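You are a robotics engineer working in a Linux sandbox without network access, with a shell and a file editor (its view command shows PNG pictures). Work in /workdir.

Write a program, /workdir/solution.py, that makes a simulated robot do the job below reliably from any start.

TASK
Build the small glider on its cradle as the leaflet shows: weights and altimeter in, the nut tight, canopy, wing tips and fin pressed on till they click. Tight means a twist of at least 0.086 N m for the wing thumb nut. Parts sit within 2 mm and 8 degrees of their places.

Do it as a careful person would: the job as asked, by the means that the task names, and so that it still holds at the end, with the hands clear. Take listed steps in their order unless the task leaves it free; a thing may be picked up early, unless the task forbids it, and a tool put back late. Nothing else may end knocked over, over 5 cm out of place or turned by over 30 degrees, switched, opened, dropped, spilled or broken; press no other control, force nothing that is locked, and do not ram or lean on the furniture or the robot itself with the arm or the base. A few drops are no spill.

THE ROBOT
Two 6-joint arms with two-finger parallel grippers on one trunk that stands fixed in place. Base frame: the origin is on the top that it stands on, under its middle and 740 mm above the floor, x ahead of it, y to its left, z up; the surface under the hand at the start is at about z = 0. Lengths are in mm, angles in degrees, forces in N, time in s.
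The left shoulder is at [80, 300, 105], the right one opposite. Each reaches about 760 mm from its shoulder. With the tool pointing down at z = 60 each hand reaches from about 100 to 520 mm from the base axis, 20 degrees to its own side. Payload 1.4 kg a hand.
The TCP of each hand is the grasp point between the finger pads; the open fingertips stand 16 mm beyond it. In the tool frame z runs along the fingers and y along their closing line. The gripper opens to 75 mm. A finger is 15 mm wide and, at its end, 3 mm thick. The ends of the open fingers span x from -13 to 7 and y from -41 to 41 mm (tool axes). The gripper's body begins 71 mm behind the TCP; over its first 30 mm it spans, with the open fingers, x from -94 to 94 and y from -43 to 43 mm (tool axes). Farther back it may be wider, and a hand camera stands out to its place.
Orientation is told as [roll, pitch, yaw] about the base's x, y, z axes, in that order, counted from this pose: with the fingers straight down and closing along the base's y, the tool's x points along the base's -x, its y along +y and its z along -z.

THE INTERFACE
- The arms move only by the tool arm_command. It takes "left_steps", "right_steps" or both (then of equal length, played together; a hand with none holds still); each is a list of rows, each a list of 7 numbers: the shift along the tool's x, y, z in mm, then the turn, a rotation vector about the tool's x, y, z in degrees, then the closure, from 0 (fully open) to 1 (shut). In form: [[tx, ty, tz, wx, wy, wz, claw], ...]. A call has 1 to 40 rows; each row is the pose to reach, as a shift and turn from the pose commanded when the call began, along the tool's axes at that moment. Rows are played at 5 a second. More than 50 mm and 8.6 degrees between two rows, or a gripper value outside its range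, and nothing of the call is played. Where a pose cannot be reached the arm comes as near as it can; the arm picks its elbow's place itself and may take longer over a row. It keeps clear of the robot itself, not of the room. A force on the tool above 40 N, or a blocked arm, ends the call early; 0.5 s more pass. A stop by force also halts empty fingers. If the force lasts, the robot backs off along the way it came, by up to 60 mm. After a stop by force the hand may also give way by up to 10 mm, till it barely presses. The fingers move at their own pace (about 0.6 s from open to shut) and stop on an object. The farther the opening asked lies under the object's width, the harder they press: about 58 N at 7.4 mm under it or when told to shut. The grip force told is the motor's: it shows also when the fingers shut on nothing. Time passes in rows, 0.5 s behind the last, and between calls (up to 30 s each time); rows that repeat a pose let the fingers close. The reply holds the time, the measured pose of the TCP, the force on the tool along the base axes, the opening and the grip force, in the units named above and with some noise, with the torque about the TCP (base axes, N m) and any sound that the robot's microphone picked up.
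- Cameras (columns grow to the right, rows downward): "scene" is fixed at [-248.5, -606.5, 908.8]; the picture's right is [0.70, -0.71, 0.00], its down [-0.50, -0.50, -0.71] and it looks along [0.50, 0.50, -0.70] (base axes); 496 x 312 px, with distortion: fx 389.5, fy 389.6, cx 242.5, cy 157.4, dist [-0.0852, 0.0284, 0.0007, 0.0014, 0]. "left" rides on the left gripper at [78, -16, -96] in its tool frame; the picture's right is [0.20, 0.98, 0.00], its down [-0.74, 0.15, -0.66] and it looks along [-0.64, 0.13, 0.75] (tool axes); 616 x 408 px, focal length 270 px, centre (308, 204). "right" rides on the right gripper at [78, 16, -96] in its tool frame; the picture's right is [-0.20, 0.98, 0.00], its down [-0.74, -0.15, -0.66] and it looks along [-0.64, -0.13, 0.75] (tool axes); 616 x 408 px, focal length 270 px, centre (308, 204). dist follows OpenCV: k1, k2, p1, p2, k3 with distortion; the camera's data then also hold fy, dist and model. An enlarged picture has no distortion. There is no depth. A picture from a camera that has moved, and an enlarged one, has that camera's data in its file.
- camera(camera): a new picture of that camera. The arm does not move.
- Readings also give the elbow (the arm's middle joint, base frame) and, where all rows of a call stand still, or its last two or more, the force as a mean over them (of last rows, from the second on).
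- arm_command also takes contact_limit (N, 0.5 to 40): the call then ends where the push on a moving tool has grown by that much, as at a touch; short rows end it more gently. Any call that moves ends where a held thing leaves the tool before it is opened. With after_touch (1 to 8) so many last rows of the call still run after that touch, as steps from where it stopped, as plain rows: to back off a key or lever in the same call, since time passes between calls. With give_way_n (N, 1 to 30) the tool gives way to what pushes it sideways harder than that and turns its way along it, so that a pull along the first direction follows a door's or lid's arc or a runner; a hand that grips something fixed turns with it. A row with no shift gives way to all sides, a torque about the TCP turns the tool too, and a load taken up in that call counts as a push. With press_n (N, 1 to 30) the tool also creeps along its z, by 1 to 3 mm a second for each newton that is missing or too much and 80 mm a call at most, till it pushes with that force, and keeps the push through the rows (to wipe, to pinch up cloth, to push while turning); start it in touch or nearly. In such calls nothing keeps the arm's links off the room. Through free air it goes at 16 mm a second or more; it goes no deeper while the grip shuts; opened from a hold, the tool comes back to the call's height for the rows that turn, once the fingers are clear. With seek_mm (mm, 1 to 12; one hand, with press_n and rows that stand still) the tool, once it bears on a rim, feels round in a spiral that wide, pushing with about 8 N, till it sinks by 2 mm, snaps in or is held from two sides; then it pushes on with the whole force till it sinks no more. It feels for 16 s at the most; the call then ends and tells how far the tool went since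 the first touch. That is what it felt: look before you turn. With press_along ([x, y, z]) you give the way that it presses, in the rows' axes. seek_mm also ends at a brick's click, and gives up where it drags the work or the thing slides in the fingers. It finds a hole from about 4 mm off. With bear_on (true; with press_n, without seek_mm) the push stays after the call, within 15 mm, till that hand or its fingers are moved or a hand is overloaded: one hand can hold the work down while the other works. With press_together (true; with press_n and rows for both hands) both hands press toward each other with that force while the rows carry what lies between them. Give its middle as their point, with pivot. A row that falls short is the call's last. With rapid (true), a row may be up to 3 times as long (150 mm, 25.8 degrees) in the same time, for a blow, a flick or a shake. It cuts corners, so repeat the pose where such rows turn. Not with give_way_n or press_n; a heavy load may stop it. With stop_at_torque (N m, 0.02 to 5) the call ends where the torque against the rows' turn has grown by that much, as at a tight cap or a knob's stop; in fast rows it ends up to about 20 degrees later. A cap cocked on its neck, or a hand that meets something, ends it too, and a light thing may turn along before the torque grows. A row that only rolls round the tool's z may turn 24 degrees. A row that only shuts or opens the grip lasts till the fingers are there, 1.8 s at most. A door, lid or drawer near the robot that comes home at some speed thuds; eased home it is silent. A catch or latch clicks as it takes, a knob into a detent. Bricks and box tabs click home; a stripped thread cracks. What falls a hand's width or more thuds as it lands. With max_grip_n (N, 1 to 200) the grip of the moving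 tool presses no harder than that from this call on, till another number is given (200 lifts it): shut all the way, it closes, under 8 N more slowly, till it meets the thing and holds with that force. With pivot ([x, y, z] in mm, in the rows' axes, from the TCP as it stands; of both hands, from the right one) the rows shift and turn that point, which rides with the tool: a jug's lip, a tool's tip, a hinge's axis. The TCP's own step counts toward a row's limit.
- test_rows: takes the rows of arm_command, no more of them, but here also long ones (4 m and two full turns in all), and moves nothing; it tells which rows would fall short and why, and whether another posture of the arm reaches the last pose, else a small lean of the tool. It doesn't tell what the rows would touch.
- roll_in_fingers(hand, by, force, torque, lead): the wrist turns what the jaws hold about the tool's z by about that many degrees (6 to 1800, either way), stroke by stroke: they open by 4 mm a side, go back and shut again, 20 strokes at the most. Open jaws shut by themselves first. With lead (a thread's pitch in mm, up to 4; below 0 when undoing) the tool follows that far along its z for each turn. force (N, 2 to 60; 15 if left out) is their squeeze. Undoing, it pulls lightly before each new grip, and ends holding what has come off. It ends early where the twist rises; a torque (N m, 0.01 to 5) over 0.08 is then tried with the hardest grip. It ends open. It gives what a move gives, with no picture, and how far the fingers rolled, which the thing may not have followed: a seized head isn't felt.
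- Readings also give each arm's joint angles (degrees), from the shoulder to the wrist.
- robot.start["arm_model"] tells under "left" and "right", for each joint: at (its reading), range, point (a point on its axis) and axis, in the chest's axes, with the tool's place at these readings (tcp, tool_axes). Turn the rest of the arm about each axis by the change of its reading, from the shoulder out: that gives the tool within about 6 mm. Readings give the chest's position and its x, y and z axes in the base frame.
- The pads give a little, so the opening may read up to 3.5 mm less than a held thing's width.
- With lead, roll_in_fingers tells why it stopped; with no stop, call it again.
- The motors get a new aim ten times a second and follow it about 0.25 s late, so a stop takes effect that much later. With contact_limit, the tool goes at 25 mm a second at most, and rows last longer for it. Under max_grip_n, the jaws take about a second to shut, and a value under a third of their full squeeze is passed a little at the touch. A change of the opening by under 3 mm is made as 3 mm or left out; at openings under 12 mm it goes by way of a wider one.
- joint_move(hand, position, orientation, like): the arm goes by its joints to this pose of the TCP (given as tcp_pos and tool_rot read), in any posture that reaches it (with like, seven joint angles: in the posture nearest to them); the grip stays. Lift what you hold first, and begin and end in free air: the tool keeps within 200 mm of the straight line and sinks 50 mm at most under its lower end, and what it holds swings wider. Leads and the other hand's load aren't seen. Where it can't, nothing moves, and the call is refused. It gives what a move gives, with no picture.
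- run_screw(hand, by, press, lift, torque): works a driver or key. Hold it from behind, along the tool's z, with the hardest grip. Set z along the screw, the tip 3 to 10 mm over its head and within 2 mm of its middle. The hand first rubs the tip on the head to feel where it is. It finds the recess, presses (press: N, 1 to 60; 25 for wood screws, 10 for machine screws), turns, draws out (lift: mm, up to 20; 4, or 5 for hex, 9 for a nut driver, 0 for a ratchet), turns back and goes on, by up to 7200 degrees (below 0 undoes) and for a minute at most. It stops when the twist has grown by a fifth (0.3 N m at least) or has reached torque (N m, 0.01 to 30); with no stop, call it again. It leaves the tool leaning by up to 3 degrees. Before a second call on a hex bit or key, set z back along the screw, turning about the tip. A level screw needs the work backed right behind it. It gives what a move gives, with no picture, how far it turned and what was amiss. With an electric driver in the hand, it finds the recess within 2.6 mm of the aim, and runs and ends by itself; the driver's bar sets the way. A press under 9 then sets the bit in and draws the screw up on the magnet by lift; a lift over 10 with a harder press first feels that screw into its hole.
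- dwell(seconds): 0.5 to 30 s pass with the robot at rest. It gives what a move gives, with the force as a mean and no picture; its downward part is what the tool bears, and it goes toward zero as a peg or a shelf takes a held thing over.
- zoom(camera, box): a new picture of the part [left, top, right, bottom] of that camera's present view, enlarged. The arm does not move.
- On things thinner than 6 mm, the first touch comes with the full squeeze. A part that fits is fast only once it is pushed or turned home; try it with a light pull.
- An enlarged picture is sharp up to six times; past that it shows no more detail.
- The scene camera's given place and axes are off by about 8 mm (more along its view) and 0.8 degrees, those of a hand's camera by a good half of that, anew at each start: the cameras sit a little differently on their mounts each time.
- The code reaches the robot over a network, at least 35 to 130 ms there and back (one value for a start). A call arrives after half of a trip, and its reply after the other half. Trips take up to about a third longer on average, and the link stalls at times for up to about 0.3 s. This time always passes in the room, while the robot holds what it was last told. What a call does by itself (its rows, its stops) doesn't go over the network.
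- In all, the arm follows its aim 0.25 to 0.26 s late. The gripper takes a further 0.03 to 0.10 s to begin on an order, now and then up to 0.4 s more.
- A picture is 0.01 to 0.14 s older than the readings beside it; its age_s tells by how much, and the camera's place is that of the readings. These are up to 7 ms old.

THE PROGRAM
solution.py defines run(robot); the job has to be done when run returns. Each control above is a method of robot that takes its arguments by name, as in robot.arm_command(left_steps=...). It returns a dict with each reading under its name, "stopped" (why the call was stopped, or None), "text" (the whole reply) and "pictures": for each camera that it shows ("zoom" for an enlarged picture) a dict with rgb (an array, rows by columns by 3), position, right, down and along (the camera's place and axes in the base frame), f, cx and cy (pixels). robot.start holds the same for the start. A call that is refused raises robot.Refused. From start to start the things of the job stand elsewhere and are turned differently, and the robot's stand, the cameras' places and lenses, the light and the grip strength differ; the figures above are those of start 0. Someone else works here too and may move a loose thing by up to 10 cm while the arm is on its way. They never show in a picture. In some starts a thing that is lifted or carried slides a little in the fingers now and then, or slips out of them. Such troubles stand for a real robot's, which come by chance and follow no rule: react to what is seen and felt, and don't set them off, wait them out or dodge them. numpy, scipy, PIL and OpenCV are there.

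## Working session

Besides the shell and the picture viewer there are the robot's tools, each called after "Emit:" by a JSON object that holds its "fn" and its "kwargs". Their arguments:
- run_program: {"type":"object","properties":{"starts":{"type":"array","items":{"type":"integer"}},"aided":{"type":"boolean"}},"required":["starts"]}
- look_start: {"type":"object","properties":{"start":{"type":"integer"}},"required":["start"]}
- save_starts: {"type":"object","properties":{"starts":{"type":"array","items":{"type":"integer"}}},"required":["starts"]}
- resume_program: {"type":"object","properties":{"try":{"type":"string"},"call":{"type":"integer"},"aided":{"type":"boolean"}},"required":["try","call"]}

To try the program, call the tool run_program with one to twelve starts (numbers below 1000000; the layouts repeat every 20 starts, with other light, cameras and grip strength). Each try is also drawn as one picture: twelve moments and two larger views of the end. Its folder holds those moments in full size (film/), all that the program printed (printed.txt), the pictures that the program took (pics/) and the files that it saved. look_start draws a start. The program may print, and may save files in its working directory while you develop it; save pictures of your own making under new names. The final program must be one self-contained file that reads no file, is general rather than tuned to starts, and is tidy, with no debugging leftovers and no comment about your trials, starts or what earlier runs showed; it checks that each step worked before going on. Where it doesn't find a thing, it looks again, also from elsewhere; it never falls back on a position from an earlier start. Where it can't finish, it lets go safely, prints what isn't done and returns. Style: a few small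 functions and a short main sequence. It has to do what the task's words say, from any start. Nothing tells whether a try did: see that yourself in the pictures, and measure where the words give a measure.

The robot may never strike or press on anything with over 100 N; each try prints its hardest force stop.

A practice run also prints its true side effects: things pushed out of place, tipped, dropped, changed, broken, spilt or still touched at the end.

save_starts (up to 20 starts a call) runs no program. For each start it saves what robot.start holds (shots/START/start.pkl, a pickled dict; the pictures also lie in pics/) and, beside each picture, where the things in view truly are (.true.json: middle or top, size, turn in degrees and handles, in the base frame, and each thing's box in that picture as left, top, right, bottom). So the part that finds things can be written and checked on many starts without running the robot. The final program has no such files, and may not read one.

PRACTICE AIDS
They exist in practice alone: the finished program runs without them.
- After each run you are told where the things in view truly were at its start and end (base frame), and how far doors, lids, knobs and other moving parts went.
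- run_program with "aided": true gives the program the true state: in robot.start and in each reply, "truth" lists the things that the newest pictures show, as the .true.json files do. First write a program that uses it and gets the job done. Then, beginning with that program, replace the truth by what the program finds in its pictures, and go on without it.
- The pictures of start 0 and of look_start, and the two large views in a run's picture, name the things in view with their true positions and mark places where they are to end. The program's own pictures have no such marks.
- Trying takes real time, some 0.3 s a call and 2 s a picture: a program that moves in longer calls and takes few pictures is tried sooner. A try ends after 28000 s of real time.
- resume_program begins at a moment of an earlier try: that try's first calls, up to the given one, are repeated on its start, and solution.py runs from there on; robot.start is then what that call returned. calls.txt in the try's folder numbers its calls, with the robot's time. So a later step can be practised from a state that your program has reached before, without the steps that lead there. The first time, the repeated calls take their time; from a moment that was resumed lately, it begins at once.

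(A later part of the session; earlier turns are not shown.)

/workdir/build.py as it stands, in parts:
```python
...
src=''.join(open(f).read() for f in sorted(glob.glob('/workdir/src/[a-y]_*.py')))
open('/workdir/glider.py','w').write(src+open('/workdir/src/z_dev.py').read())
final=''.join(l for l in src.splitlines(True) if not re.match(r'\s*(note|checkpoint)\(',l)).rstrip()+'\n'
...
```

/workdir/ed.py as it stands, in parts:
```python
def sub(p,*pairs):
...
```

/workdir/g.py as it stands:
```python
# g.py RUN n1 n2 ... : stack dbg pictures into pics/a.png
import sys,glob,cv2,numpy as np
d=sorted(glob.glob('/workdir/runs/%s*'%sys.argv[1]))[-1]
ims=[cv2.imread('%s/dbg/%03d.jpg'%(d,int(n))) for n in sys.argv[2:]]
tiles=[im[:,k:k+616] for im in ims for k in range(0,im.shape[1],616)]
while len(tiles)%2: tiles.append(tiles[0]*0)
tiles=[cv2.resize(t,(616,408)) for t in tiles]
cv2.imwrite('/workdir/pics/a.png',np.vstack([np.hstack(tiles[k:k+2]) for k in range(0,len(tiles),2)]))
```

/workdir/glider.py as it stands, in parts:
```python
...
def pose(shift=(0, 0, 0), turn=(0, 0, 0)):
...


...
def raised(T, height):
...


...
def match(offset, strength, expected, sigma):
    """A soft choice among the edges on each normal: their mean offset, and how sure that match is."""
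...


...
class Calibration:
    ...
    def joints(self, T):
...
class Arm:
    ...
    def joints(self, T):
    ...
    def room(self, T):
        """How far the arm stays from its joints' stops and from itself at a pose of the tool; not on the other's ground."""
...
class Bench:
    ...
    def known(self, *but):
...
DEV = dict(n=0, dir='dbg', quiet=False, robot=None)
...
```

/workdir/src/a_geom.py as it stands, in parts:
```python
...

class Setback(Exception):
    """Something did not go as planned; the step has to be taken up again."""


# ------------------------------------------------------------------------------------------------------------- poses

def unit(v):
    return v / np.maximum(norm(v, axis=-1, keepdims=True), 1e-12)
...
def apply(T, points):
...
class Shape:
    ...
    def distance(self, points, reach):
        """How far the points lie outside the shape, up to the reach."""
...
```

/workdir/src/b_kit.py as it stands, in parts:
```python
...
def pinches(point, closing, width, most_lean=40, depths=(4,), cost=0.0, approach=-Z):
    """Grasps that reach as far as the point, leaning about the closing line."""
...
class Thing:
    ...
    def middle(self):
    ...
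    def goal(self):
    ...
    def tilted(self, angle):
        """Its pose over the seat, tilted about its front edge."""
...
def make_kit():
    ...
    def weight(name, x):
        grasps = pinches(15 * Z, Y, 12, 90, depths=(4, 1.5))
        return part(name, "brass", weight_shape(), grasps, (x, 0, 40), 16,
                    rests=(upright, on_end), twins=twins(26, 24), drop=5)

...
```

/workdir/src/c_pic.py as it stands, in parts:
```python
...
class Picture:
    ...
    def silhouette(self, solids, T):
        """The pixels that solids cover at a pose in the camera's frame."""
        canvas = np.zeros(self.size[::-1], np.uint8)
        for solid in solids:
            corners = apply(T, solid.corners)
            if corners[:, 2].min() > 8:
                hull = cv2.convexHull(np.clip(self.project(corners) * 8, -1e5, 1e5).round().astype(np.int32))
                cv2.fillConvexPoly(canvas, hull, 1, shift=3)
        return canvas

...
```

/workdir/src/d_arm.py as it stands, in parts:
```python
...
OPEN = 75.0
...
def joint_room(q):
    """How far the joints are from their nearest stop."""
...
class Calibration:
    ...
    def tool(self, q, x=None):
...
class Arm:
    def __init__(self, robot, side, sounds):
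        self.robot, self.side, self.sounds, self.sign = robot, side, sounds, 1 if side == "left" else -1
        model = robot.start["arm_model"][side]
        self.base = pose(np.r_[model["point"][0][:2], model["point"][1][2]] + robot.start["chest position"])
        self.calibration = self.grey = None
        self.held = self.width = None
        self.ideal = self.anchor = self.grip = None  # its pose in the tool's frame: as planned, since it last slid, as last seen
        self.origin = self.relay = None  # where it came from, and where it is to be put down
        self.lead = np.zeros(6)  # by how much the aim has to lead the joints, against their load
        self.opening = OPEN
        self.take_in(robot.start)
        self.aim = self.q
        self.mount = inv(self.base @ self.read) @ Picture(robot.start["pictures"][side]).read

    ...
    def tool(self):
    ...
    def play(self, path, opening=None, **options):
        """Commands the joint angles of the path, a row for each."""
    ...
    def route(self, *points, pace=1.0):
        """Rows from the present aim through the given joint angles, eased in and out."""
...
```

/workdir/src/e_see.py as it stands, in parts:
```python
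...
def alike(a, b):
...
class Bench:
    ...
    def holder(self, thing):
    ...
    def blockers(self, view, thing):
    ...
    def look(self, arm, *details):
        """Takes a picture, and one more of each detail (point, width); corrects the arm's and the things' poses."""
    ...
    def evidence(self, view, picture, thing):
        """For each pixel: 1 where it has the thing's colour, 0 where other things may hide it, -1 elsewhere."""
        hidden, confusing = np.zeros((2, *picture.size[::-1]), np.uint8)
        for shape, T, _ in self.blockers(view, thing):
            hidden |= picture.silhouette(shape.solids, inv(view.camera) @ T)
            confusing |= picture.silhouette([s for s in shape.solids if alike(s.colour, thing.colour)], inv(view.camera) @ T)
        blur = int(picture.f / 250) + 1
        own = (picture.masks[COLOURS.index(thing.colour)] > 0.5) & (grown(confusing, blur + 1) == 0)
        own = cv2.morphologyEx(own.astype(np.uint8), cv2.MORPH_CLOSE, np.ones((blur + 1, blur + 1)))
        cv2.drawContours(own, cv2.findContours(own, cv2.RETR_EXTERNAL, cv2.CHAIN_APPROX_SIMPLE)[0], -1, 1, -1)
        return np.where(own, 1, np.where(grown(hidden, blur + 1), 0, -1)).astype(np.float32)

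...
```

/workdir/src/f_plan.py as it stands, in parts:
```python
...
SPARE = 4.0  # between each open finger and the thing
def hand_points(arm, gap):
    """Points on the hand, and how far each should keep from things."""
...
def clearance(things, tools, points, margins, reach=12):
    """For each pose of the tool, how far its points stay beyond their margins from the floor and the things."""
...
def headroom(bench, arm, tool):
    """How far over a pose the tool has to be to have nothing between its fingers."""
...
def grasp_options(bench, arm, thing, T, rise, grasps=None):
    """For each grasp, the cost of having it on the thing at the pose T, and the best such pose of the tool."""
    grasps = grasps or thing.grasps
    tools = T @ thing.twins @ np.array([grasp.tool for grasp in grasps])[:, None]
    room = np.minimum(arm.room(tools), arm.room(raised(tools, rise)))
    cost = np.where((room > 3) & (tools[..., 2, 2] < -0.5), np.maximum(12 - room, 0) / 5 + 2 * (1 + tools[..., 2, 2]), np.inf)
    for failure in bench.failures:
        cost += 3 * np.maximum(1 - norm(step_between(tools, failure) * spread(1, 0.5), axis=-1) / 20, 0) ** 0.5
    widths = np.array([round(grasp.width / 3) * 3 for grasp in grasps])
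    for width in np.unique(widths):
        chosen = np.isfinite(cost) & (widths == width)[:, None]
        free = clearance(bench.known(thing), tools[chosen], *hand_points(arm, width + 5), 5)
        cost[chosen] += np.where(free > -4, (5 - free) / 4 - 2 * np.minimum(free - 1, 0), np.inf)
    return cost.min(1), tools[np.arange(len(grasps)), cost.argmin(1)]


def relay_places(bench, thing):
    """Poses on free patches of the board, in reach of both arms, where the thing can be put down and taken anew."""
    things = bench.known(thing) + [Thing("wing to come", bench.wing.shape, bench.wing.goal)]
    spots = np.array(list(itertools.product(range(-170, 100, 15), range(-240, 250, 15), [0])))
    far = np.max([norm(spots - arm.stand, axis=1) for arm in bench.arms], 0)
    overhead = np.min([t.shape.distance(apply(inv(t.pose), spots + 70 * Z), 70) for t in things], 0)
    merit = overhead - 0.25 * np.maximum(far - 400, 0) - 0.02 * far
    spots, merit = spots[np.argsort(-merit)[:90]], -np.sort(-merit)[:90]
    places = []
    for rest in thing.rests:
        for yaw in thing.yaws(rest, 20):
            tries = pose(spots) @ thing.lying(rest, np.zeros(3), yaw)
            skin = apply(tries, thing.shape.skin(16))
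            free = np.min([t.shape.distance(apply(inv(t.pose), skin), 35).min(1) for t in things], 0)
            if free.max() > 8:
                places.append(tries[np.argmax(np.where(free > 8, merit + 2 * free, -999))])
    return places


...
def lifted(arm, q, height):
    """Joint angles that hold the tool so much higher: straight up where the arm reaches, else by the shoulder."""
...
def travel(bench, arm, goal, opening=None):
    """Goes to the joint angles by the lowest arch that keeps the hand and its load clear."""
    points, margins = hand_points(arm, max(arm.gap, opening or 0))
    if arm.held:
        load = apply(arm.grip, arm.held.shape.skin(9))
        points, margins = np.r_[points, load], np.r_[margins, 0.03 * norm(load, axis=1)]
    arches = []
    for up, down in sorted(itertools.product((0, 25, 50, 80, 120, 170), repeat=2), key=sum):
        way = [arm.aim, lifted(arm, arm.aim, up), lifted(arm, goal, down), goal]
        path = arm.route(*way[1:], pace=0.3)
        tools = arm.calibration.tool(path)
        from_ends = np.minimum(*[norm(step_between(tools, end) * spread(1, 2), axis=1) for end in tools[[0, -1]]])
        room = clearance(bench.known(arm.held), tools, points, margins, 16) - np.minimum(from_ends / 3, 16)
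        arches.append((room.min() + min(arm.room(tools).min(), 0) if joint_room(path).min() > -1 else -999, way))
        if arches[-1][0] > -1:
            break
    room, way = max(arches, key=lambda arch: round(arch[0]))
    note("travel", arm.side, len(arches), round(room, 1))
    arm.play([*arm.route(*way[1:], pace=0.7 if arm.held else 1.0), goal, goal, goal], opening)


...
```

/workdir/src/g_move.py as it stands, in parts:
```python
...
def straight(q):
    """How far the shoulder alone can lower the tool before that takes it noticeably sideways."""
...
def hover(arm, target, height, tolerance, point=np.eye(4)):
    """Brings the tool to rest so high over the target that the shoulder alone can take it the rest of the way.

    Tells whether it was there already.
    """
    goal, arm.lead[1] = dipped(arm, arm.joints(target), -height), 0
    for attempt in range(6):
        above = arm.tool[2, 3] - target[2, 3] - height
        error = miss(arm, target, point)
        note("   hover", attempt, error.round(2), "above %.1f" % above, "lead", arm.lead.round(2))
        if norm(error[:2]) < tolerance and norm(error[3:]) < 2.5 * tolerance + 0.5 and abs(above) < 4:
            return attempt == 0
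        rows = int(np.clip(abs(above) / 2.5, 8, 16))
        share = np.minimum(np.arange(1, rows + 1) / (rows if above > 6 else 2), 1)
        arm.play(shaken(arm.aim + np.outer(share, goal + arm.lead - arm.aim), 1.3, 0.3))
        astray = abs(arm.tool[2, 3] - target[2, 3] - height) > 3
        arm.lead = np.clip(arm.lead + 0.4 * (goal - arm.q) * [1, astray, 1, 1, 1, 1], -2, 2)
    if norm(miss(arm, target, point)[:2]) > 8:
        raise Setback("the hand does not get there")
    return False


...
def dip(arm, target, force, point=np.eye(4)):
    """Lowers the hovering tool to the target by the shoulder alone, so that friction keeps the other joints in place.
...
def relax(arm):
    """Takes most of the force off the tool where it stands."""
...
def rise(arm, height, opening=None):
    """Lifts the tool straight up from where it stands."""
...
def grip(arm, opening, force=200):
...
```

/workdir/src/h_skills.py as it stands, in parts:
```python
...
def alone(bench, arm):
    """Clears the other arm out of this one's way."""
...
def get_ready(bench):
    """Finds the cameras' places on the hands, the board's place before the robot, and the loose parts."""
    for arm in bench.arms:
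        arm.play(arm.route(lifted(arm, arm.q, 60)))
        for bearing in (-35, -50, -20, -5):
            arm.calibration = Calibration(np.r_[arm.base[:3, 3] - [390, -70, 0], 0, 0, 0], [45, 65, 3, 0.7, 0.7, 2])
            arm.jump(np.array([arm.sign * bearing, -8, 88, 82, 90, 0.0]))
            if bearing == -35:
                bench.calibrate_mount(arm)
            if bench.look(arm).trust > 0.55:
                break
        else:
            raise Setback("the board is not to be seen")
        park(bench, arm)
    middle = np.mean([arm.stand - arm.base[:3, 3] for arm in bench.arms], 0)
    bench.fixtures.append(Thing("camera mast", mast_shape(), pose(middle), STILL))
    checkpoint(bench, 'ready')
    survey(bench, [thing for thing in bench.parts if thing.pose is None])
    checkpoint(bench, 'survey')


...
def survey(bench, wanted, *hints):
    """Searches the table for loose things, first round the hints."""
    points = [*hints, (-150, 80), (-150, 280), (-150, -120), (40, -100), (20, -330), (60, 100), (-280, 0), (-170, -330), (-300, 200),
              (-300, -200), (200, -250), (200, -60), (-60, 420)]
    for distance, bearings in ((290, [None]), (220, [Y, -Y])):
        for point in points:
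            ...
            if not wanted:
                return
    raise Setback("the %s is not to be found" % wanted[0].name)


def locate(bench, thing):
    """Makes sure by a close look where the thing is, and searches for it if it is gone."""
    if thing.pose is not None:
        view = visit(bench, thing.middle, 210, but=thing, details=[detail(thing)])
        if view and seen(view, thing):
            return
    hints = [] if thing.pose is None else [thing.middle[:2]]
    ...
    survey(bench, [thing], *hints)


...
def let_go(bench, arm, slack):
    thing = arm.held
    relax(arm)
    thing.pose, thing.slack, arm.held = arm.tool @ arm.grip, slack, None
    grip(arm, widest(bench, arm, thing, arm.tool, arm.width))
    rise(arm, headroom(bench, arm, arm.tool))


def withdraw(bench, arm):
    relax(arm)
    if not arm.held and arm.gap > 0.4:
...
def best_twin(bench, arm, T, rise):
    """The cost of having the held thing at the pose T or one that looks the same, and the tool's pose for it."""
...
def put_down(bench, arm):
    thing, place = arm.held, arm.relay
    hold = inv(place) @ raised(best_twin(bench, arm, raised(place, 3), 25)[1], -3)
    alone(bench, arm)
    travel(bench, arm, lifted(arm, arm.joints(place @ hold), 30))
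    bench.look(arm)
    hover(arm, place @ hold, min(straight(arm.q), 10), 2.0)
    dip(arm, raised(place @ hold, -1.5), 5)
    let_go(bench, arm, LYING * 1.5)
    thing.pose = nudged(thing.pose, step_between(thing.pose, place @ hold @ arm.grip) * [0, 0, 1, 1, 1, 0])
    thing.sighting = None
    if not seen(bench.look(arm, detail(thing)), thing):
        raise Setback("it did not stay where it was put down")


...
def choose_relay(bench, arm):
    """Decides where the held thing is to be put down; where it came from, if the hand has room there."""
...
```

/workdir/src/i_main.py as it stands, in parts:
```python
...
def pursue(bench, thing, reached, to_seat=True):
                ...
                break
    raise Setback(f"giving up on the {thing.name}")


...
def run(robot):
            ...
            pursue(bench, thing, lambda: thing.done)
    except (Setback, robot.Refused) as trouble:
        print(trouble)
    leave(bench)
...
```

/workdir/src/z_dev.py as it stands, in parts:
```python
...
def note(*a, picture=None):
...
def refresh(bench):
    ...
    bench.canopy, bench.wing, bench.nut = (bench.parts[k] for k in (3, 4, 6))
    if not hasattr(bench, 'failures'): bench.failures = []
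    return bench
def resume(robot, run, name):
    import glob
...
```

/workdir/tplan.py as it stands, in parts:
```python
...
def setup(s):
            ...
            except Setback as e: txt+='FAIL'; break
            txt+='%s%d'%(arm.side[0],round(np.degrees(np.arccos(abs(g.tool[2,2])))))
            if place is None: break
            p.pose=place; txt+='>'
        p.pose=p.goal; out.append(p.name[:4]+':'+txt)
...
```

```bash
cd /workdir; cat > lg.py <<'E'
# lg.py RUN [regex to keep] [from call] [to call]
import sys,glob,re
d=sorted(glob.glob('/workdir/runs/%s*'%sys.argv[1]))[-1]
pat=sys.argv[2] if len(sys.argv)>2 and sys.argv[2] else r'^\[\d+\] \S'
lo=int(sys.argv[3]) if len(sys.argv)>3 else 0; hi=int(sys.argv[4]) if len(sys.argv)>4 else 10**9
out=[]
for l in open(d+'/log.txt'):
    m=re.match(r'\[(\d+)\]',l)
    if m and not re.search(r"REPLY \w+ {'stops so far",l) and lo<=int(m[1])<=hi and re.search(pat,l) and all(w not in l or w in pat for w in ('travel','find ')): out.append(re.sub(r' +',' ',l.rstrip()).replace('[ ','[')[:150])
print('\n'.join(out[:50])+('\n... %d more'%(len(out)-50) if len(out)>50 else ''))
E
cat > ov.py <<'E'
# ov.py RUNPREFIX : one-line overview per try
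import sys,glob,re
for d in sorted(glob.glob('/workdir/runs/%s*'%sys.argv[1])):
    print(d.split('/')[-1]); out=[]
    for l in open(d+'/log.txt'):
        m=re.match(r'\[(\d+)\] (plan|insert|SETBACK|REPLY|CHECKPOINT survey)(.*)',l)
        if not m: continue
        t=m[3].split()
        if m[2]=='plan': out.append('\n  %s %s c%s>%s'%(m[1],t[0][:5],t[-6],t[-1]))
        elif m[2]=='insert': out.append('in(%s)'%','.join('%.1f'%float(v) for v in m[3].strip(' []').split()[:3]))
        elif m[2]=='SETBACK': out.append('!![%s]%s'%(m[1],m[3]))
        elif m[2]=='REPLY': out.append('<%s>'%(' '.join(re.findall(r"'(?:heard|stopped)': '([^']*)'",l)) or 'short')[:40])
    print(' '.join(out)[:2500])
E
python lg.py 041_start45 'look|dip|grip|travel|hover' 700 736; python g.py 041_start45 125 126 127 128 129 130
```

```text
[700] look #125 r trust 0.93 [0.1 -1.1 -0.5 -0.1 -0. -0.1]
[700] travel right 1 0.0
[701] travel left 4 0.0
[705] look #126 l trust 0.95 [0.5 0.9 -0.2 0. 0.1 0.2]
[705] hover 0 [4.66 -1.1 0. -0.64 -5.02 -0.17] above 21.6 lead [0.09 0. -0.25 0.14 0.04 0.05]
[706] hover 1 [-0.53 0. -0. -0. -0.18 -0.11] above -3.1 lead [0.08 -0.3 -0.05 -0.01 0.03 0.08]
[709] look #127 l trust 0.97 [-0.5 -1.3 -0.6 0.1 0.2 -0.1]
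[709] hover 0 [1.11 1.27 -0. -0.33 -1.49 0.04] above 4.5 lead [0.08 0. -0.05 -0.01 0.03 0.08]
[710] hover 1 [0.51 0.67 -0. 0.09 0.09 0.07] above -5.3 lead [0.1 -0.23 -0.18 0.08 -0. 0.08]
[711] hover 2 [-0.56 -0.26 -0. 0.06 0.27 0.14] above -3.8 lead [0.08 -0.39 -0.28 0.24 -0.01 0. ]
[711] dip above 9.9 [-1.9 -0. -9.9 0.3 1.6 0.1] [0.3 -0.9 -0.6] [0.05 -0.62 -0.43 0.49 -0.01 -0.11]
[712] dip above 3.3 [-0.7 0.1 -3.3 -0. 0.6 0.2] [0.3 -0.4 0.3] [0.14 0.87 -0.26 0.22 0.09 -0.04]
[713] dip above -0.4 [-0. -0.2 0.4 0. -0. 0.2] [-0.8 0.3 0. ] [0.07 0.69 -0.23 0.17 -0.01 -0.11]
[717] look #128 l trust 0.98 [0.1 0.7 0.6 -0.1 -0.1 0.1]
[717] grip [-0.39 -0.02 -1.72 0.14 -0.13 -0.19] True -1.8
[718] travel left 36 -15.2
[722] look #129 l trust 0.84 [-0.1 0.2 0.8 -0.1 -0.1 -0.1] tailp:0.72/126 grip [-2.7 0. 4. -0. -25.5 0.4]
[722] hover 0 [0.28 -1.46 -0. -3.51 -3.4 -0.21] above 35.5 lead [0.08 0. -0.28 0.24 -0.01 0. ]
[723] hover 1 [1.13 -1.05 -0. -2.44 -2.67 0.25] above 34.1 lead [0.12 1.45 1.15 -1.5 0.06 -0.08]
[724] hover 2 [1.85 -1.01 -0. -1.84 -2.06 0.12] above 31.6 lead [0.17 2. 2. -2. 0.1 -0.1 ]
[725] hover 3 [2.79 -0.43 -0. -1.19 -2.17 0.36] above 29.0 lead [0.18 2. 2. -2. -0.11 -0.22]
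[726] hover 4 [3.62 -0.29 -0. -0.95 -2.3 0.27] above 28.3 lead [0.19 2. 2. -2. -0.41 -0.3 ]
[727] hover 5 [4.04 0.54 -0. -1.02 -2.18 0.16] above 27.7 lead [0.27 2. 2. -2. -0.66 -0.26]
[728] dip above 39.1 [-0.5 5.8 -39.1 3.7 3.1 0.2] [-5.7 2.5 27.2] [0.47 5.82 3.81 -4.75 -1.52 -0.07]
[734] look #130 l trust 0.67 [-0.6 -0.2 -1.2 0. 0.1 -0. ] tailp:0.38/340
```

View /workdir/pics/a.png

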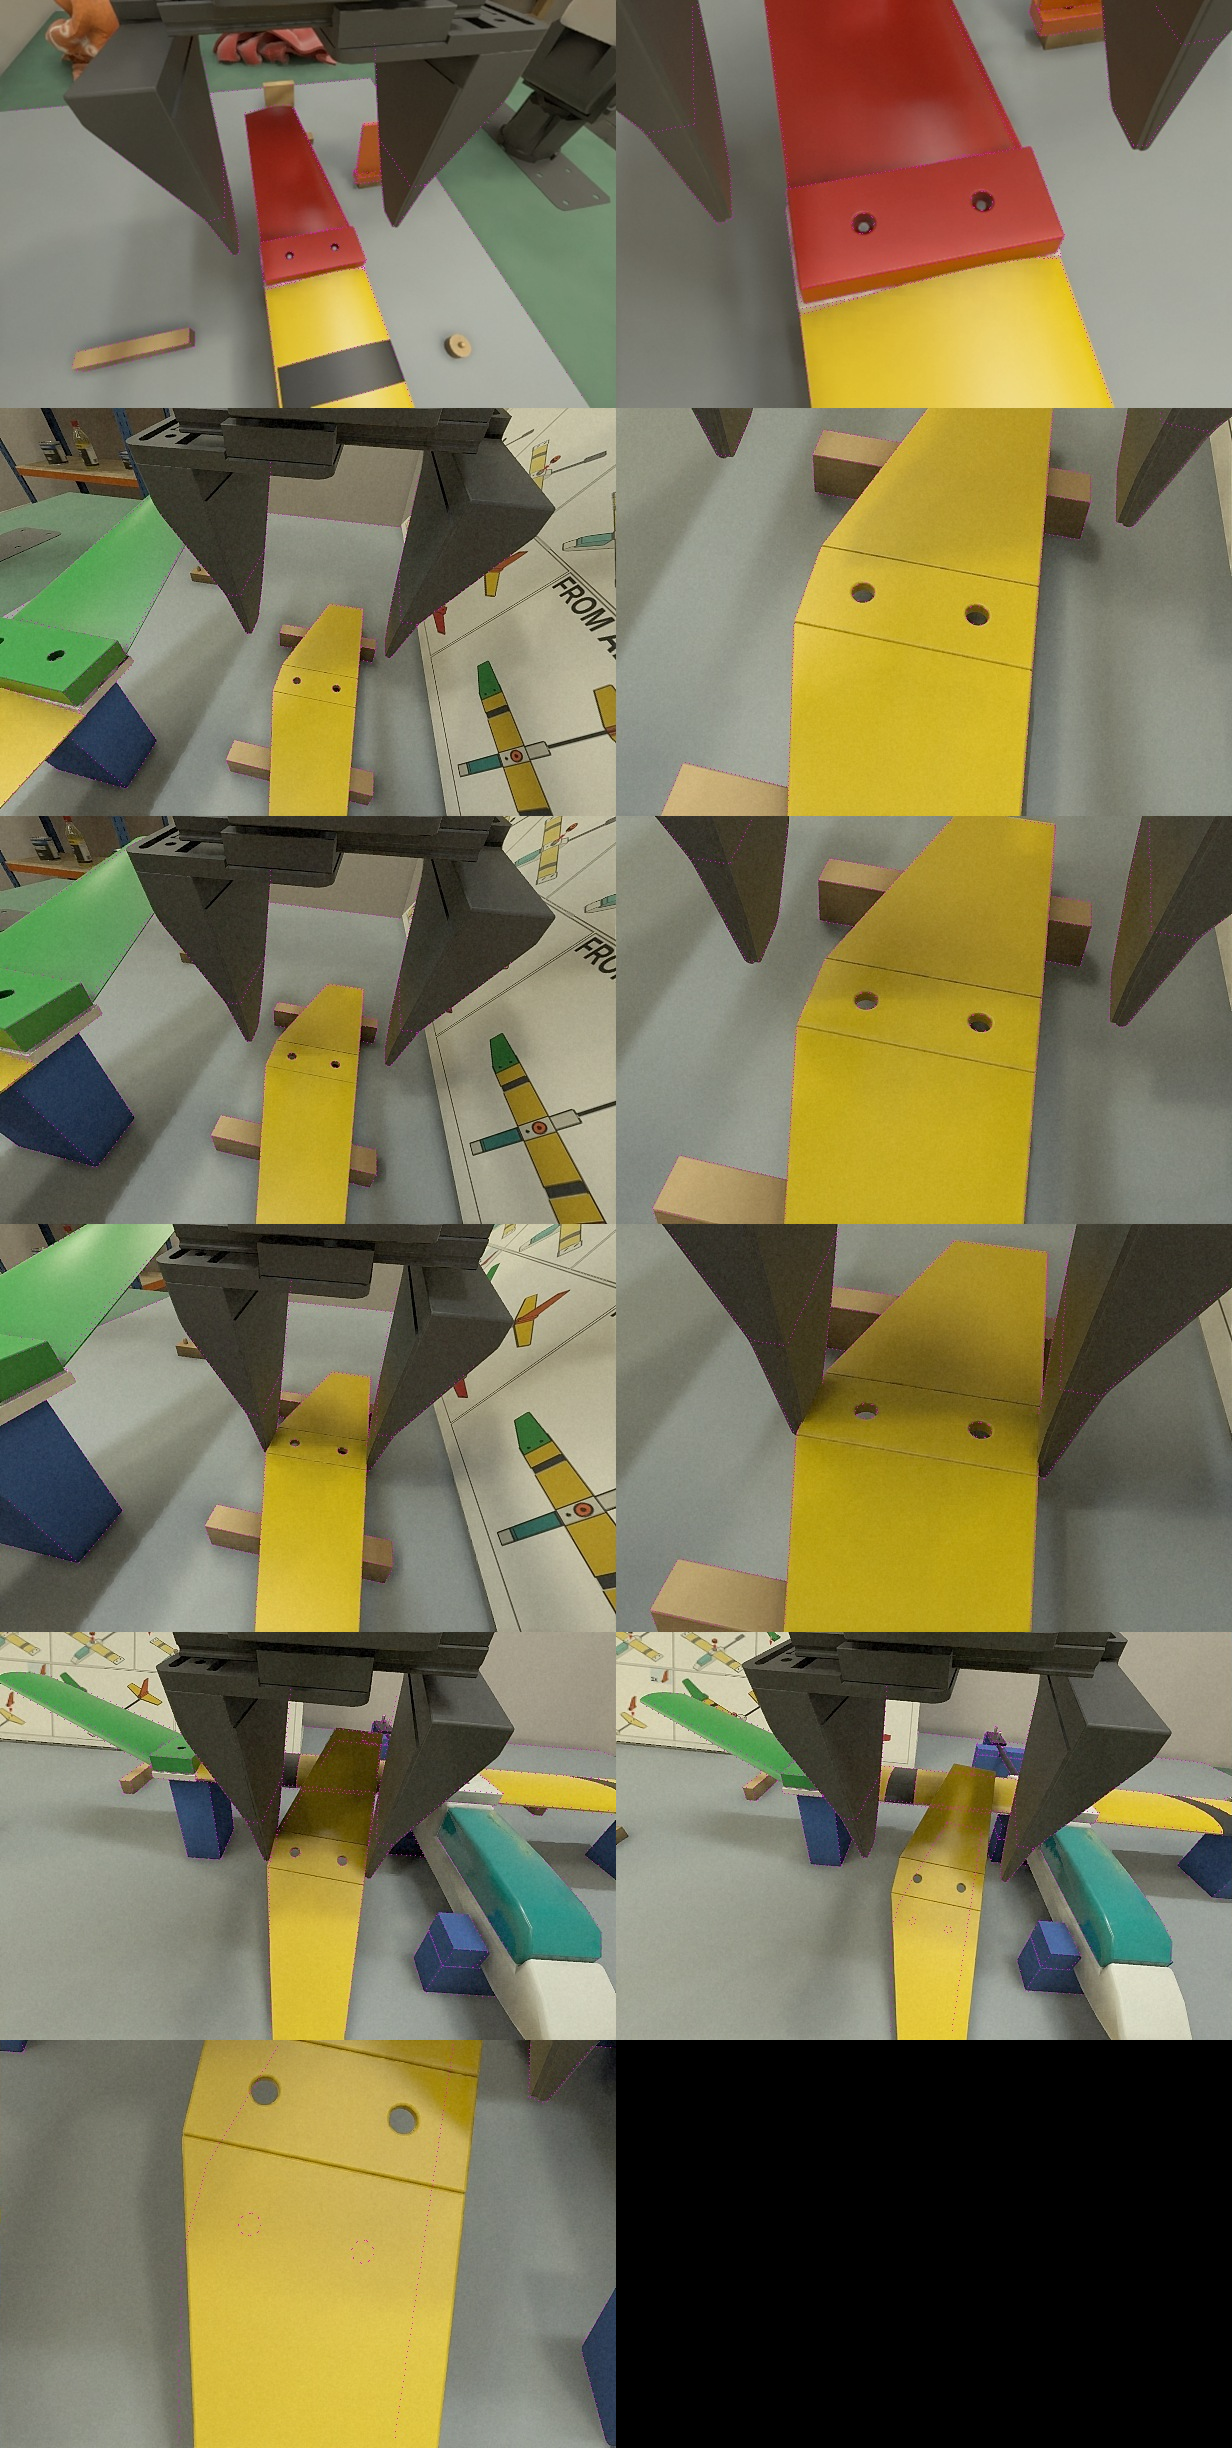

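```bash
cd /workdir; cat > t.py <<'E'
from tplan import *
DEV['quiet']=True
for s in (5,):
  b,F=setup(s); t=b.parts[9]
  for p in b.parts[:9]: p.pose=p.goal
  t.grasps=pinches(0.3 * Z, X, 48, 60, depths=(1,))
  for a in b.arms:
    first=grasp_options(b,a,t,t.pose,30)[0]
    seat=np.array([grasp_options(b,a,t,raised(t.tilted(k),t.drop),25)[0]+k/4 for k in t.tilts]).min(0)
    for g,f,c in zip(t.grasps,first,seat):
        T=t.goal@g.tool; P=t.pose@g.tool
        if abs(T[1,2])>0.3 and (np.isfinite(c) or (a.sign>0 and T[1,2]<0)): print(a.side,T[:3,2].round(2),T[:3,0].round(1),'first %.1f seat %.1f'%(f,c),'room seat %.0f pick %.0f'%(a.room(T),a.room(P)),a.joints(T).round(0),a.joints(P).round(0),'free %.1f %.1f'%tuple(clearance(b.known(t),np.array([T,P]),*hand_points(a,53),5)))
E
python t.py
```

```text
left [ 0.   -0.87 -0.5 ] [ 0.   0.5 -0.9] first inf seat inf room seat 17 pick 13 [-18.  60.  39.  53. 145.  57.] [  8.  41.  80.  72. 149. 105.] free -16.6 -22.2
left [ 0.   -0.82 -0.57] [ 0.   0.6 -0.8] first inf seat inf room seat -1 pick 18 [-19.  67.  21.  66. 141.  59.] [  6.  38.  82.  69. 145. 100.] free -12.4 -8.1
left [ 0.   -0.77 -0.64] [ 0.   0.6 -0.8] first 0.7 seat inf room seat -99 pick 21 [nan nan nan nan nan nan] [  4.  36.  82.  66. 140.  97.] free -8.2 5.0
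left [ 0.   -0.71 -0.71] [ 0.   0.7 -0.7] first 0.6 seat inf room seat -99 pick 23 [nan nan nan nan nan nan] [  2.  35.  83.  65. 135.  93.] free -3.9 5.0
left [ 0.   -0.64 -0.77] [ 0.   0.8 -0.6] first 0.5 seat inf room seat -99 pick 24 [nan nan nan nan nan nan] [  0.  34.  83.  64. 130.  91.] free 0.3 5.0
left [ 0.   -0.57 -0.82] [ 0.   0.8 -0.6] first 0.4 seat inf room seat -99 pick 25 [nan nan nan nan nan nan] [ -2.  33.  82.  63. 125.  88.] free 1.8 5.0
left [ 0.   -0.5  -0.87] [ 0.   0.9 -0.5] first 0.3 seat inf room seat -99 pick 25 [nan nan nan nan nan nan] [ -4.  33.  82.  63. 120.  86.] free 1.8 5.0
left [ 0.   -0.42 -0.91] [ 0.   0.9 -0.4] first 0.2 seat inf room seat -99 pick 24 [nan nan nan nan nan nan] [ -6.  33.  81.  64. 115.  83.] free 1.8 5.0
left [ 0.   -0.34 -0.94] [ 0.   0.9 -0.3] first 0.1 seat inf room seat -99 pick 24 [nan nan nan nan nan nan] [ -8.  33.  80.  64. 110.  81.] free 1.8 5.0
left [ 0.   -0.34 -0.94] [ 0.  -0.9  0.3] first 0.1 seat inf room seat -99 pick 26 [nan nan nan nan nan nan] [  3.  35.  84.  62. 110. -87.] free -26.5 5.0
left [ 0.   -0.42 -0.91] [ 0.  -0.9  0.4] first 0.2 seat inf room seat -99 pick 26 [nan nan nan nan nan nan] [  5.  36.  84.  62. 115. -85.] free -30.4 5.0
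left [ 0.   -0.5  -0.87] [ 0.  -0.9  0.5] first 0.3 seat inf room seat -99 pick 26 [nan nan nan nan nan nan] [  7.  38.  84.  62. 120. -82.] free -34.5 5.0
left [ 0.   -0.57 -0.82] [ 0.  -0.8  0.6] first 0.4 seat inf room seat -99 pick 26 [nan nan nan nan nan nan] [  8.  39.  84.  62. 125. -80.] free -38.8 5.0
left [ 0.   -0.64 -0.77] [ 0.  -0.8  0.6] first 0.8 seat inf room seat 3 pick 25 [ -16.   68.   25.   73.  128. -111.] [ 10.  41.  84.  63. 129. -78.] free -43.1 3.5
left [ 0.   -0.71 -0.71] [ 0.  -0.7  0.7] first 3.2 seat inf room seat 7 pick 24 [ -16.   64.   37.   64.  133. -111.] [ 11.  43.  83.  64. 134. -75.] free -46.3 0.3
left [ 0.   -0.77 -0.64] [ 0.  -0.6  0.8] first inf seat inf room seat 6 pick 22 [ -15.   62.   44.   57.  138. -112.] [ 12.  46.  82.  66. 139. -72.] free -50.9 -5.2
left [ 0.   -0.82 -0.57] [ 0.  -0.6  0.8] first inf seat inf room seat 5 pick 20 [ -14.   60.   50.   50.  143. -113.] [ 13.  49.  81.  68. 143. -68.] free -50.8 -15.5
left [ 0.   -0.87 -0.5 ] [ 0.  -0.5  0.9] first inf seat inf room seat 2 pick 17 [ -13.   60.   55.   43.  147. -116.] [ 13.  52.  79.  71. 147. -64.] free -42.5 -25.6
right [ 0.    0.5  -0.87] [0.  0.9 0.5] first inf seat 4.0 room seat -99 pick -99 [nan nan nan nan nan nan] [nan nan nan nan nan nan] free 1.8 5.0
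right [ 0.    0.57 -0.82] [0.  0.8 0.6] first inf seat 3.5 room seat -99 pick -99 [nan nan nan nan nan nan] [nan nan nan nan nan nan] free 1.8 5.0
right [ 0.    0.64 -0.77] [0.  0.8 0.6] first inf seat 3.2 room seat 3 pick -99 [ 16.  68.  25.  73.  52. 111.] [ 42.  69.  34.  48.  61. 139.] free 1.8 3.5
right [ 0.    0.71 -0.71] [0.  0.7 0.7] first inf seat 2.7 room seat 7 pick -99 [ 15.  64.  37.  64.  47. 111.] [ 41.  64.  47.  36.  58. 141.] free 1.8 0.3
right [ 0.    0.77 -0.64] [0.  0.6 0.8] first inf seat 2.4 room seat 6 pick -99 [ 15.  62.  44.  57.  42. 112.] [ 41.  62.  55.  25.  54. 143.] free 1.1 -5.2
right [ 0.    0.82 -0.57] [0.  0.6 0.8] first inf seat 3.0 room seat 5 pick -99 [ 14.  60.  50.  50.  37. 113.] [ 40.  61.  62.  15.  51. 146.] free -1.2 -15.5
right [ 0.    0.87 -0.5 ] [ 0.  -0.5 -0.9] first inf seat 3.1 room seat 17 pick -99 [ 18.  60.  39.  53.  35. -57.] [ 43.  63.  44.  22.  51. -28.] free 1.8 -22.2
right [ 0.    0.82 -0.57] [ 0.  -0.6 -0.8] first inf seat 2.8 room seat -0 pick -99 [ 19.  67.  22.  66.  39. -59.] [ 44.  71.  25.  39.  54. -31.] free 1.8 -8.3
right [ 0.    0.77 -0.64] [ 0.  -0.6 -0.8] first inf seat 3.4 room seat -99 pick -99 [nan nan nan nan nan nan] [nan nan nan nan nan nan] free 1.8 5.0
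```

```bash
cd /workdir; grep -ho "'stopped': '[^']*'" runs/*/log.txt | cut -c1-120 | sed 's/[0-9.]\+/N/g' | sort | uniq -c; grep -ho "'heard': '[^']*'" runs/*/log.txt | sort | uniq -c; for r in runs/03[6-9]* runs/04*; do grep -H 'grip \[' $r/log.txt | grep look | python -c "
import sys,re,numpy as np
for l in sys.stdin:
    v=np.array(l.split('grip [')[1].strip().rstrip(']').split(),float)
    if abs(v[:3]).max()>1.5 or abs(v[3:]).max()>3: print(l.split('/')[1],l.split(':',1)[1][:6],re.findall(r'(\w+ ?):[\d.]+/\d+ grip',l),v)
"; done; python ov.py 041_start53
```

```text
      1 'stopped': 'stopped in row N (left hand): the arm was blocked; the commanded pose is now the measured one'
      1 'stopped': 'stopped in row N (left hand): the force on the tool passed its limit at N N (the readings are from after th
      1 'stopped': 'stopped in row N (right hand): the held thing left the tool; the commanded pose is now the measured one'
      2 'heard': 'pop'
     24 'heard': 'snap'
039_start81 [344]  ['wing'] [ 0.9  0.1  4.6 -0.4  0.1  0.5]
041_start45 [722]  ['tailp'] [ -2.7   0.    4.   -0.  -25.5   0.4]
041_start53

  44 front c0.3>0 in(0.1,-0.3,2.7) 
  83 rear c0.5>0 in(0.3,-0.4,4.0) 
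  134 altim c0.6>0 in(0.5,0.2,5.8) 
  193 canop c0.2>0 in(1.1,-0.5,0.8) <snap> 
  262 nut c5.9>1 
  293 wing c0.7>0 in(-0.2,-0.1,0.0) 
  338 washe c0.8>0 in(0.2,0.3,1.6) 
  383 nut c0.7>0 in(0.0,0.4,4.5) 
  561 green c0.5>0 in(0.1,-0.5,1.4) <snap> 
  606 red c0.4>0 in(-0.1,0.1,1.9) <snap> 
  650 tailp c3.3>0 in(0.5,-0.4,4.9) 
  725 fin c6.3>1 
  754 fin c1.1>0 in(-1.1,-0.3,6.2) in(0.5,-0.1,2.2) <snap>
```

```bash
cd /workdir; grep -l "held thing left" runs/*/log.txt runs/*/printed.txt 2>/dev/null; f=$(grep -l "held thing left" runs/*/log.txt | head -1); grep -B12 -A3 "held thing left" $f | cut -c1-170 | tail -18; python lg.py 041_start53 'look|sink|press|insert|seated|second' 690 760 | cut -c1-130 | head -24
```

```text
runs/027_start0/log.txt
runs/027_start0/printed.txt
[461]  look #86 r trust 0.94 [-0.2  0.1  0.  -0.   0.  -0. ]  
[461] level 1.0080003891336418 [ 0.08 -0.13  1.01 -0.65 -0.22  6.7 ] [ 0.62 -0.58 86.58  0.19  0.17  0.16]
[461]    hover 0 [ 0.12  0.46 -0.    0.47 -0.29  0.14] above 2.6 lead [-0.07 -0.09 -0.36  0.11 -0.04 -0.1 ]
[464] turned 20.2 6.8 [ 2.4 -0.4  3.9] [0.04, 0.04, 0.06] [ 0.45  0.24  0.98 -0.17 -0.34  0.15] [ 1.  -9.8 -8.3 -3.   0.2 -0.4]
[465] truth [{'name': 'wing thumb nut', 'centre': [329.0, -50.0, 93.0], 'size': [24.0, 24.0, 13.0], 'yaw': 4.0, 'tilt': 0, 'foot_top_z': [86.0, 99.0]}]
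[469] CHECKPOINT stroke9
[471]  look #87 r trust 0.95 [-0.1  0.2  0.3 -0.  -0.1  0.2]  
[471] level 1.2482216180919607 [ 0.35 -0.31  1.25 -0.63 -0.21  4.2 ] [ 0.04 -0.28 86.55  0.15  0.13  0.17]
[471]    hover 0 [-1.71  0.84 -0.    0.09 -0.02 -0.09] above 1.6 lead [-0.07 -0.09 -0.36  0.11 -0.04 -0.1 ]
[472]    hover 1 [-0.18 -1.3  -0.   -0.04 -0.05 -0.08] above 1.6 lead [-0.11 -0.07 -0.21  0.07 -0.   -0.1 ]
[473]    hover 2 [-1.22 -0.7  -0.   -0.22  0.17  0.02] above 0.7 lead [-0.06 -0.04 -0.19  0.21  0.   -0.06]
[474]    hover 3 [ 0.03  0.58 -0.    0.2  -0.02  0.01] above 1.1 lead [-0.06  0.03 -0.16  0.12 -0.06 -0.07]
[477] REPLY arm_command {'stopped': 'stopped in row 4 (right hand): the held thing left the tool; the commanded pose is now the measured one', 'stopped in row 4 (right ha
[691] look #114 r trust 0.92 [0.6 -0.7 -0.3 0.1 -0. -0.1] tailp:0.98/375 grip [-0.1 -0.1 0.2 0. -0.1 -0.1]
[700] look #115 r trust 0.92 [0.1 -0.4 -0.3 -0.1 0. 0.1] tailp:0.98/367 grip [0. 0. -0. 0.1 -0. -0.1]
[704] look #116 r trust 0.93 [0.3 -0.4 0.2 0.1 -0. -0.1] tailp:0.97/376 grip [0. -0. -0. -0.1 0. 0.1]
[711] sink above 1.8 push 0.0 [0.3 0.5 -1.8 0.2 -0.4 -0.1] [-2.3 -0.3 0.6] [0.1 1.35 -0.43 0.15 -0.21 0.26]
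[712] sink above 1.3 push 0.0 [-0.7 0.6 -1.3 -0.3 -0.1 0.1] [3.5 1.4 3. ] [0.3 0.08 0.65 -0.59 0.16 0.22]
[713] sink above 0.9 push 2.5 [-0.7 1. -0.9 0. 0. 0.2] [5.5 0.3 5. ] [0.23 1.08 0.84 0.03 0.46 0.03]
[714] sink above -0.6 push 5.0 [-0.1 0.1 0.6 -0.1 -0.2 0.2] [-1.4 -0.4 5.9] [0.16 1.95 0.95 0.69 1.21 -0.08]
[717] look #117 r trust 0.90 [0.4 -0.1 1.4 0.2 -0.2 -0.1] tailp:0.99/357 grip [0.1 0. -0.1 0.4 -0. -0.2]
[717] insert [0.51 -0.38 4.93 0.34 -0.62 -0.3 ]
[725] look #118 r trust 0.97 [-1. 1.2 -1.9 -0.2 0.1 0.2]
[725] seated [-0.16 0.08 0.38 0.06 -1.05 -0.24] False
[730] look #119 r trust 0.95 [-0. 0.9 0.1 -0.2 -0. -0.1]
[734] look #120 r trust 0.87 [0.1 -0.8 0.3 -0.2 0.2 -0.2] wing:0.65/48
[741] look #121 r trust 0.83 [0. -0. 0.4 0.1 0.1 -0.1]
[746] look #122 r trust 0.88 [0.5 -0.5 -0.9 0. -0.4 0.1] fin:0.84/94 grip [-0. -0. 0.1 -0.1 -0.1 -0.7]
[754] look #123 r trust 0.91 [0.3 0.4 -0.1 -0. 0.1 0.1]
[758] look #124 r trust 0.93 [-0.3 -0.1 0.1 -0.1 0. -0.1]
```

```bash
cd /workdir; cat > e.py <<'E'
from ed import *
sub('a_geom.py',('''class Setback(Exception):
    """Something did not go as planned; the step has to be taken up again."""
''','''class Setback(Exception):
    """Something did not go as planned; the step has to be taken up again."""


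class Impasse(Exception):
    """The job cannot go on."""
'''))
sub('c_pic.py',('''            if corners[:, 2].min() > 8:
                hull =''','''            ahead, behind = corners[corners[:, 2] > 8], corners[corners[:, 2] <= 8, None]
            if len(ahead):
                cuts = ahead + (behind - ahead) * (8 - ahead[:, 2:]) / (behind[..., 2:] - ahead[:, 2:])
                corners = np.vstack([ahead, *cuts])
                hull ='''),('-1e5, 1e5','-1e6, 1e6'))
sub('e_see.py',('''        for shape, T, _ in self.blockers(view, thing):
            hidden |= picture.silhouette(shape.solids, inv(view.camera) @ T)
            confusing |= picture.silhouette([s for s in shape.solids if alike(s.colour, thing.colour)], inv(view.camera) @ T)
''','''        for shape, T, margin in self.blockers(view, thing):
            hidden |= picture.silhouette(shape.solids, inv(view.camera) @ T)
            confusing |= picture.silhouette([s for s in shape.solids if margin or alike(s.colour, thing.colour)], inv(view.camera) @ T)
'''))
sub('b_kit.py',('''depths=(4, 1.5))
''','''depths=(4, 1.5)) + pinches(13 * Z + 2.5 * X, Z, 26, 0, cost=1, approach=X)
'''))
sub('d_arm.py',('''        self.aim = self.q
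        self.mount''','''        self.aim = self.haven = self.q  # the commanded joint angles, now and when the hand was last in free air
        self.mount'''))
sub('f_plan.py',('''    for failure in bench.failures:''','''    cost += 6 * tools[..., 2, 1] ** 2
    for failure in bench.failures:'''),
('''        free = clearance(bench.known(thing), tools[chosen], *hand_points(arm, width + 5), 5)
''','''        free = np.min([clearance(bench.known(thing), raised(tools[chosen], h), *hand_points(arm, width + 5), 5) for h in (0, 22, 45)], 0)
'''),
('''            free = np.min([t.shape.distance(apply(inv(t.pose), skin), 35).min(1) for t in things], 0)
''','''            skin = np.concatenate([skin + height * Z for height in (0, 30, 60, 90)], 1)
            free = np.min([t.shape.distance(apply(inv(t.pose), skin), 35).min(1) for t in things], 0)
'''),
('''        arches.append((room.min() + min(arm.room(tools).min(), 0) if joint_room(path).min() > -1 else -999, way))
        if arches[-1][0] > -1:
            break
    room, way = max(arches, key=lambda arch: round(arch[0]))
    note("travel", arm.side, len(arches), round(room, 1))
    arm.play([*arm.route(*way[1:], pace=0.7 if arm.held else 1.0), goal, goal, goal], opening)
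''','''        if room[-1] < -6:
            raise Setback("there is no room for the hand")
        lack = -np.minimum(room, 0) - np.minimum(arm.room(tools), 0)
        arches.append((norm(lack) if joint_room(path).min() > -1 else 999, way))
        if arches[-1][0] < 1:
            break
    lack, way = min(arches, key=lambda arch: round(arch[0]))
    note("travel", arm.side, len(arches), round(lack, 1))
    arm.play([*arm.route(*way[1:], pace=0.7 if arm.held else 1.0), goal, goal, goal], opening)
    arm.haven = goal
'''))
sub('g_move.py',('''        rows = int(np.clip(abs(above) / 2.5, 8, 16))
''','''        if attempt and arm.force[2] > 12:
            raise Setback("the hand meets something")
        rows = int(np.clip(abs(above) / 2.5, 8, 16))
'''))
sub('h_skills.py',('''    raise Setback("the %s is not to be found" % wanted[0].name)''','''    raise Impasse(f"the {wanted[0].name} is not to be found")'''),
('''raise Setback("the board is not to be seen")''','''raise Impasse("the board is not to be seen")'''),
('''    hold = inv(place) @ raised(best_twin(bench, arm, raised(place, 3), 25)[1], -3)
    alone(bench, arm)
    travel(bench, arm, lifted(arm, arm.joints(place @ hold), 30))
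    bench.look(arm)
    hover(arm, place @ hold, min(straight(arm.q), 10), 2.0)
    dip(arm, raised(place @ hold, -1.5), 5)
''','''    hold = inv(place) @ raised(best_twin(bench, arm, raised(place, 3), 25)[1], -3)
    bench.failures.append(place @ hold)
    alone(bench, arm)
    travel(bench, arm, lifted(arm, arm.joints(place @ hold), 30))
    bench.look(arm)
    hover(arm, place @ hold, min(straight(arm.q), 10), 2.0)
    if dip(arm, raised(place @ hold, -1.5), 5) > 8:
        raise Setback("it does not get down")
    bench.failures.pop()
'''),
('''    relax(arm)
    if not arm.held and arm.gap > 0.4:
        grip(arm, min(arm.gap + 2 * SPARE, OPEN))
    rise(arm, headroom(bench, arm, arm.tool))
''','''    try:
        relax(arm)
        if not arm.held and arm.gap > 0.4:
            grip(arm, min(arm.gap + 2 * SPARE, OPEN))
        rise(arm, headroom(bench, arm, arm.tool))
    except Setback:
        arm.play([arm.haven] * 3)
'''))
sub('i_main.py',('''        locate(bench, thing)


def advance''','''        locate(bench, thing)
    elif bench.holder(thing).relay is not None:
        choose_relay(bench, bench.holder(thing))


def advance'''),
('''raise Setback(f"giving up on the {thing.name}")''','''raise Impasse(f"giving up on the {thing.name}")'''),
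('''    except (Setback, robot.Refused) as trouble:
        print(trouble)''','''    except (Impasse, Setback, robot.Refused) as trouble:
        print(trouble)'''))
sub('z_dev.py',('''    if not hasattr(bench, 'failures'): bench.failures = []
''','''    if not hasattr(bench, 'failures'): bench.failures = []
    for a in bench.arms: a.haven = getattr(a, 'haven', a.q)
'''))
sub('../tplan.py',("            p.pose=place; txt+='>'","            p.pose=place; txt+='>(%d,%d,%d%s)'%(*p.middle[:2],np.degrees(np.arctan2(place[1,0],place[0,0])),'' if place[2,2]**2>.9 else 'L')"),
("            txt+='%s%d'%(arm.side[0],round(np.degrees(np.arccos(abs(g.tool[2,2])))))","            txt+='%s%d'%(arm.side[0],round(np.degrees(np.arccos(abs(T[2,2])))))"))
E
python e.py; python build.py;  python tplan.py 0 2 5 6 7 8 > /tmp/p1.txt & python tplan.py 9 10 13 14 17 18 19 > /tmp/p2.txt; wait; cat /tmp/p1.txt /tmp/p2.txt
```

```text
9 [ 413. -100.] fron: rear: alti:r10 cano:l0>(-140,105,0)r0 wing:r10 wash:r10 nut:r10 gree:l10 red :r0 tail:r45 fin:r30 5s/workdir/tplan.py:26: RuntimeWarning: invalid value encountered in arccos
  txt+='%s%d'%(arm.side[0],round(np.degrees(np.arccos(abs(T[2,2])))))
Traceback (most recent call last):
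  File "/workdir/tplan.py", line 26, in <module>
    txt+='%s%d'%(arm.side[0],round(np.degrees(np.arccos(abs(T[2,2])))))
                             ~~~~~^^^^^^^^^^^^^^^^^^^^^^^^^^^^^^^^^^^^
ValueError: cannot convert float NaN to integer
/workdir/tplan.py:26: RuntimeWarning: invalid value encountered in arccos
  txt+='%s%d'%(arm.side[0],round(np.degrees(np.arccos(abs(T[2,2])))))
Traceback (most recent call last):
  File "/workdir/tplan.py", line 26, in <module>
    txt+='%s%d'%(arm.side[0],round(np.degrees(np.arccos(abs(T[2,2])))))
                             ~~~~~^^^^^^^^^^^^^^^^^^^^^^^^^^^^^^^^^^^^
ValueError: cannot convert float NaN to integer
```

```bash
cd /workdir; sed -i 's/np.arccos(abs(T\[2,2\]))/np.arccos(min(1,abs(T[2,2])))/' tplan.py; python tplan.py 0 2 5 6 7 8 > /tmp/p1.txt & python tplan.py 10 13 14 17 18 19 > /tmp/p2.txt; wait; cat /tmp/p1.txt /tmp/p2.txt
```

```text
0 [363. -50.] fron:l5 rear:r0 alti:l10 cano:r0 wing:r10 wash:r10 nut:r10 gree:l5 red :r0 tail:r40 fin:r0>(-140,105,-19)r30 9s
2 [ 413. -100.] fron:r40 rear:r0 alti:l15 cano:l0>(-140,105,0)r0 wing:r10 wash:r10 nut:r15 gree:l10 red :r0 tail:r45 fin:r30 15s
5 [413.   0.] fron:l0 rear: alti:l10 cano:l5>(-140,105,40)l10 wing:r20 wash:l15 nut:l40 gree:l5 red :r5 tail:FAIL fin:r45 10s
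6 [363. -50.] fron:l52 rear: alti:l25 cano:l10 wing:r10 wash:r10 nut:r10 gree:l5 red :r0 tail:r40 fin:r0>(-140,105,-19)r30 15s
7 [363. -50.] fron: rear: alti:l10 cano:l10 wing:r10 wash:r10 nut:r10 gree:l5 red :r0 tail:r40 fin:r0>(-140,105,-19)r30 7s
8 [413.   0.] fron: rear: alti:l10 cano:l20 wing:r20 wash:l15 nut:r10 gree:l5 red :r5 tail:FAIL fin:r45 7s
10 [ 413. -150.] fron:r0 rear:r0 alti:r20 cano:l25 wing:r0 wash:r5 nut: gree:l15 red :r0 tail:r35 fin:r30 5s
13 [ 363. -100.] fron: rear: alti: cano:l10 wing:r5 wash:r5 nut:FAIL gree:l5 red :r0 tail:r30 fin:r0>(-140,105,0)r25 7s
14 [ 363. -100.] fron:r0 rear:l40 alti:l10 cano:r0 wing:r5 wash:r5 nut:r5 gree:l5 red :r0 tail:r30 fin:r0>(-140,105,0)r25 17s
17 [413.   0.] fron:l0 rear:l5 alti:l10 cano:l20>(-140,105,80)r10 wing:r20 wash:l15 nut:FAIL gree:l0 red :r0 tail:FAIL fin:r45 13s
18 [363. -50.] fron:r0 rear: alti:l10 cano:l10 wing:r10 wash:r10 nut:l15 gree:l5 red :r0 tail:r40 fin:r0>(-140,105,-19)r30 8s
19 [363. -50.] fron:l5 rear: alti:l45 cano:r10 wing:r10 wash:r10 nut:r10 gree:l5 red :r0 tail:r40 fin:r0>(-140,105,-19)r30 6s
```

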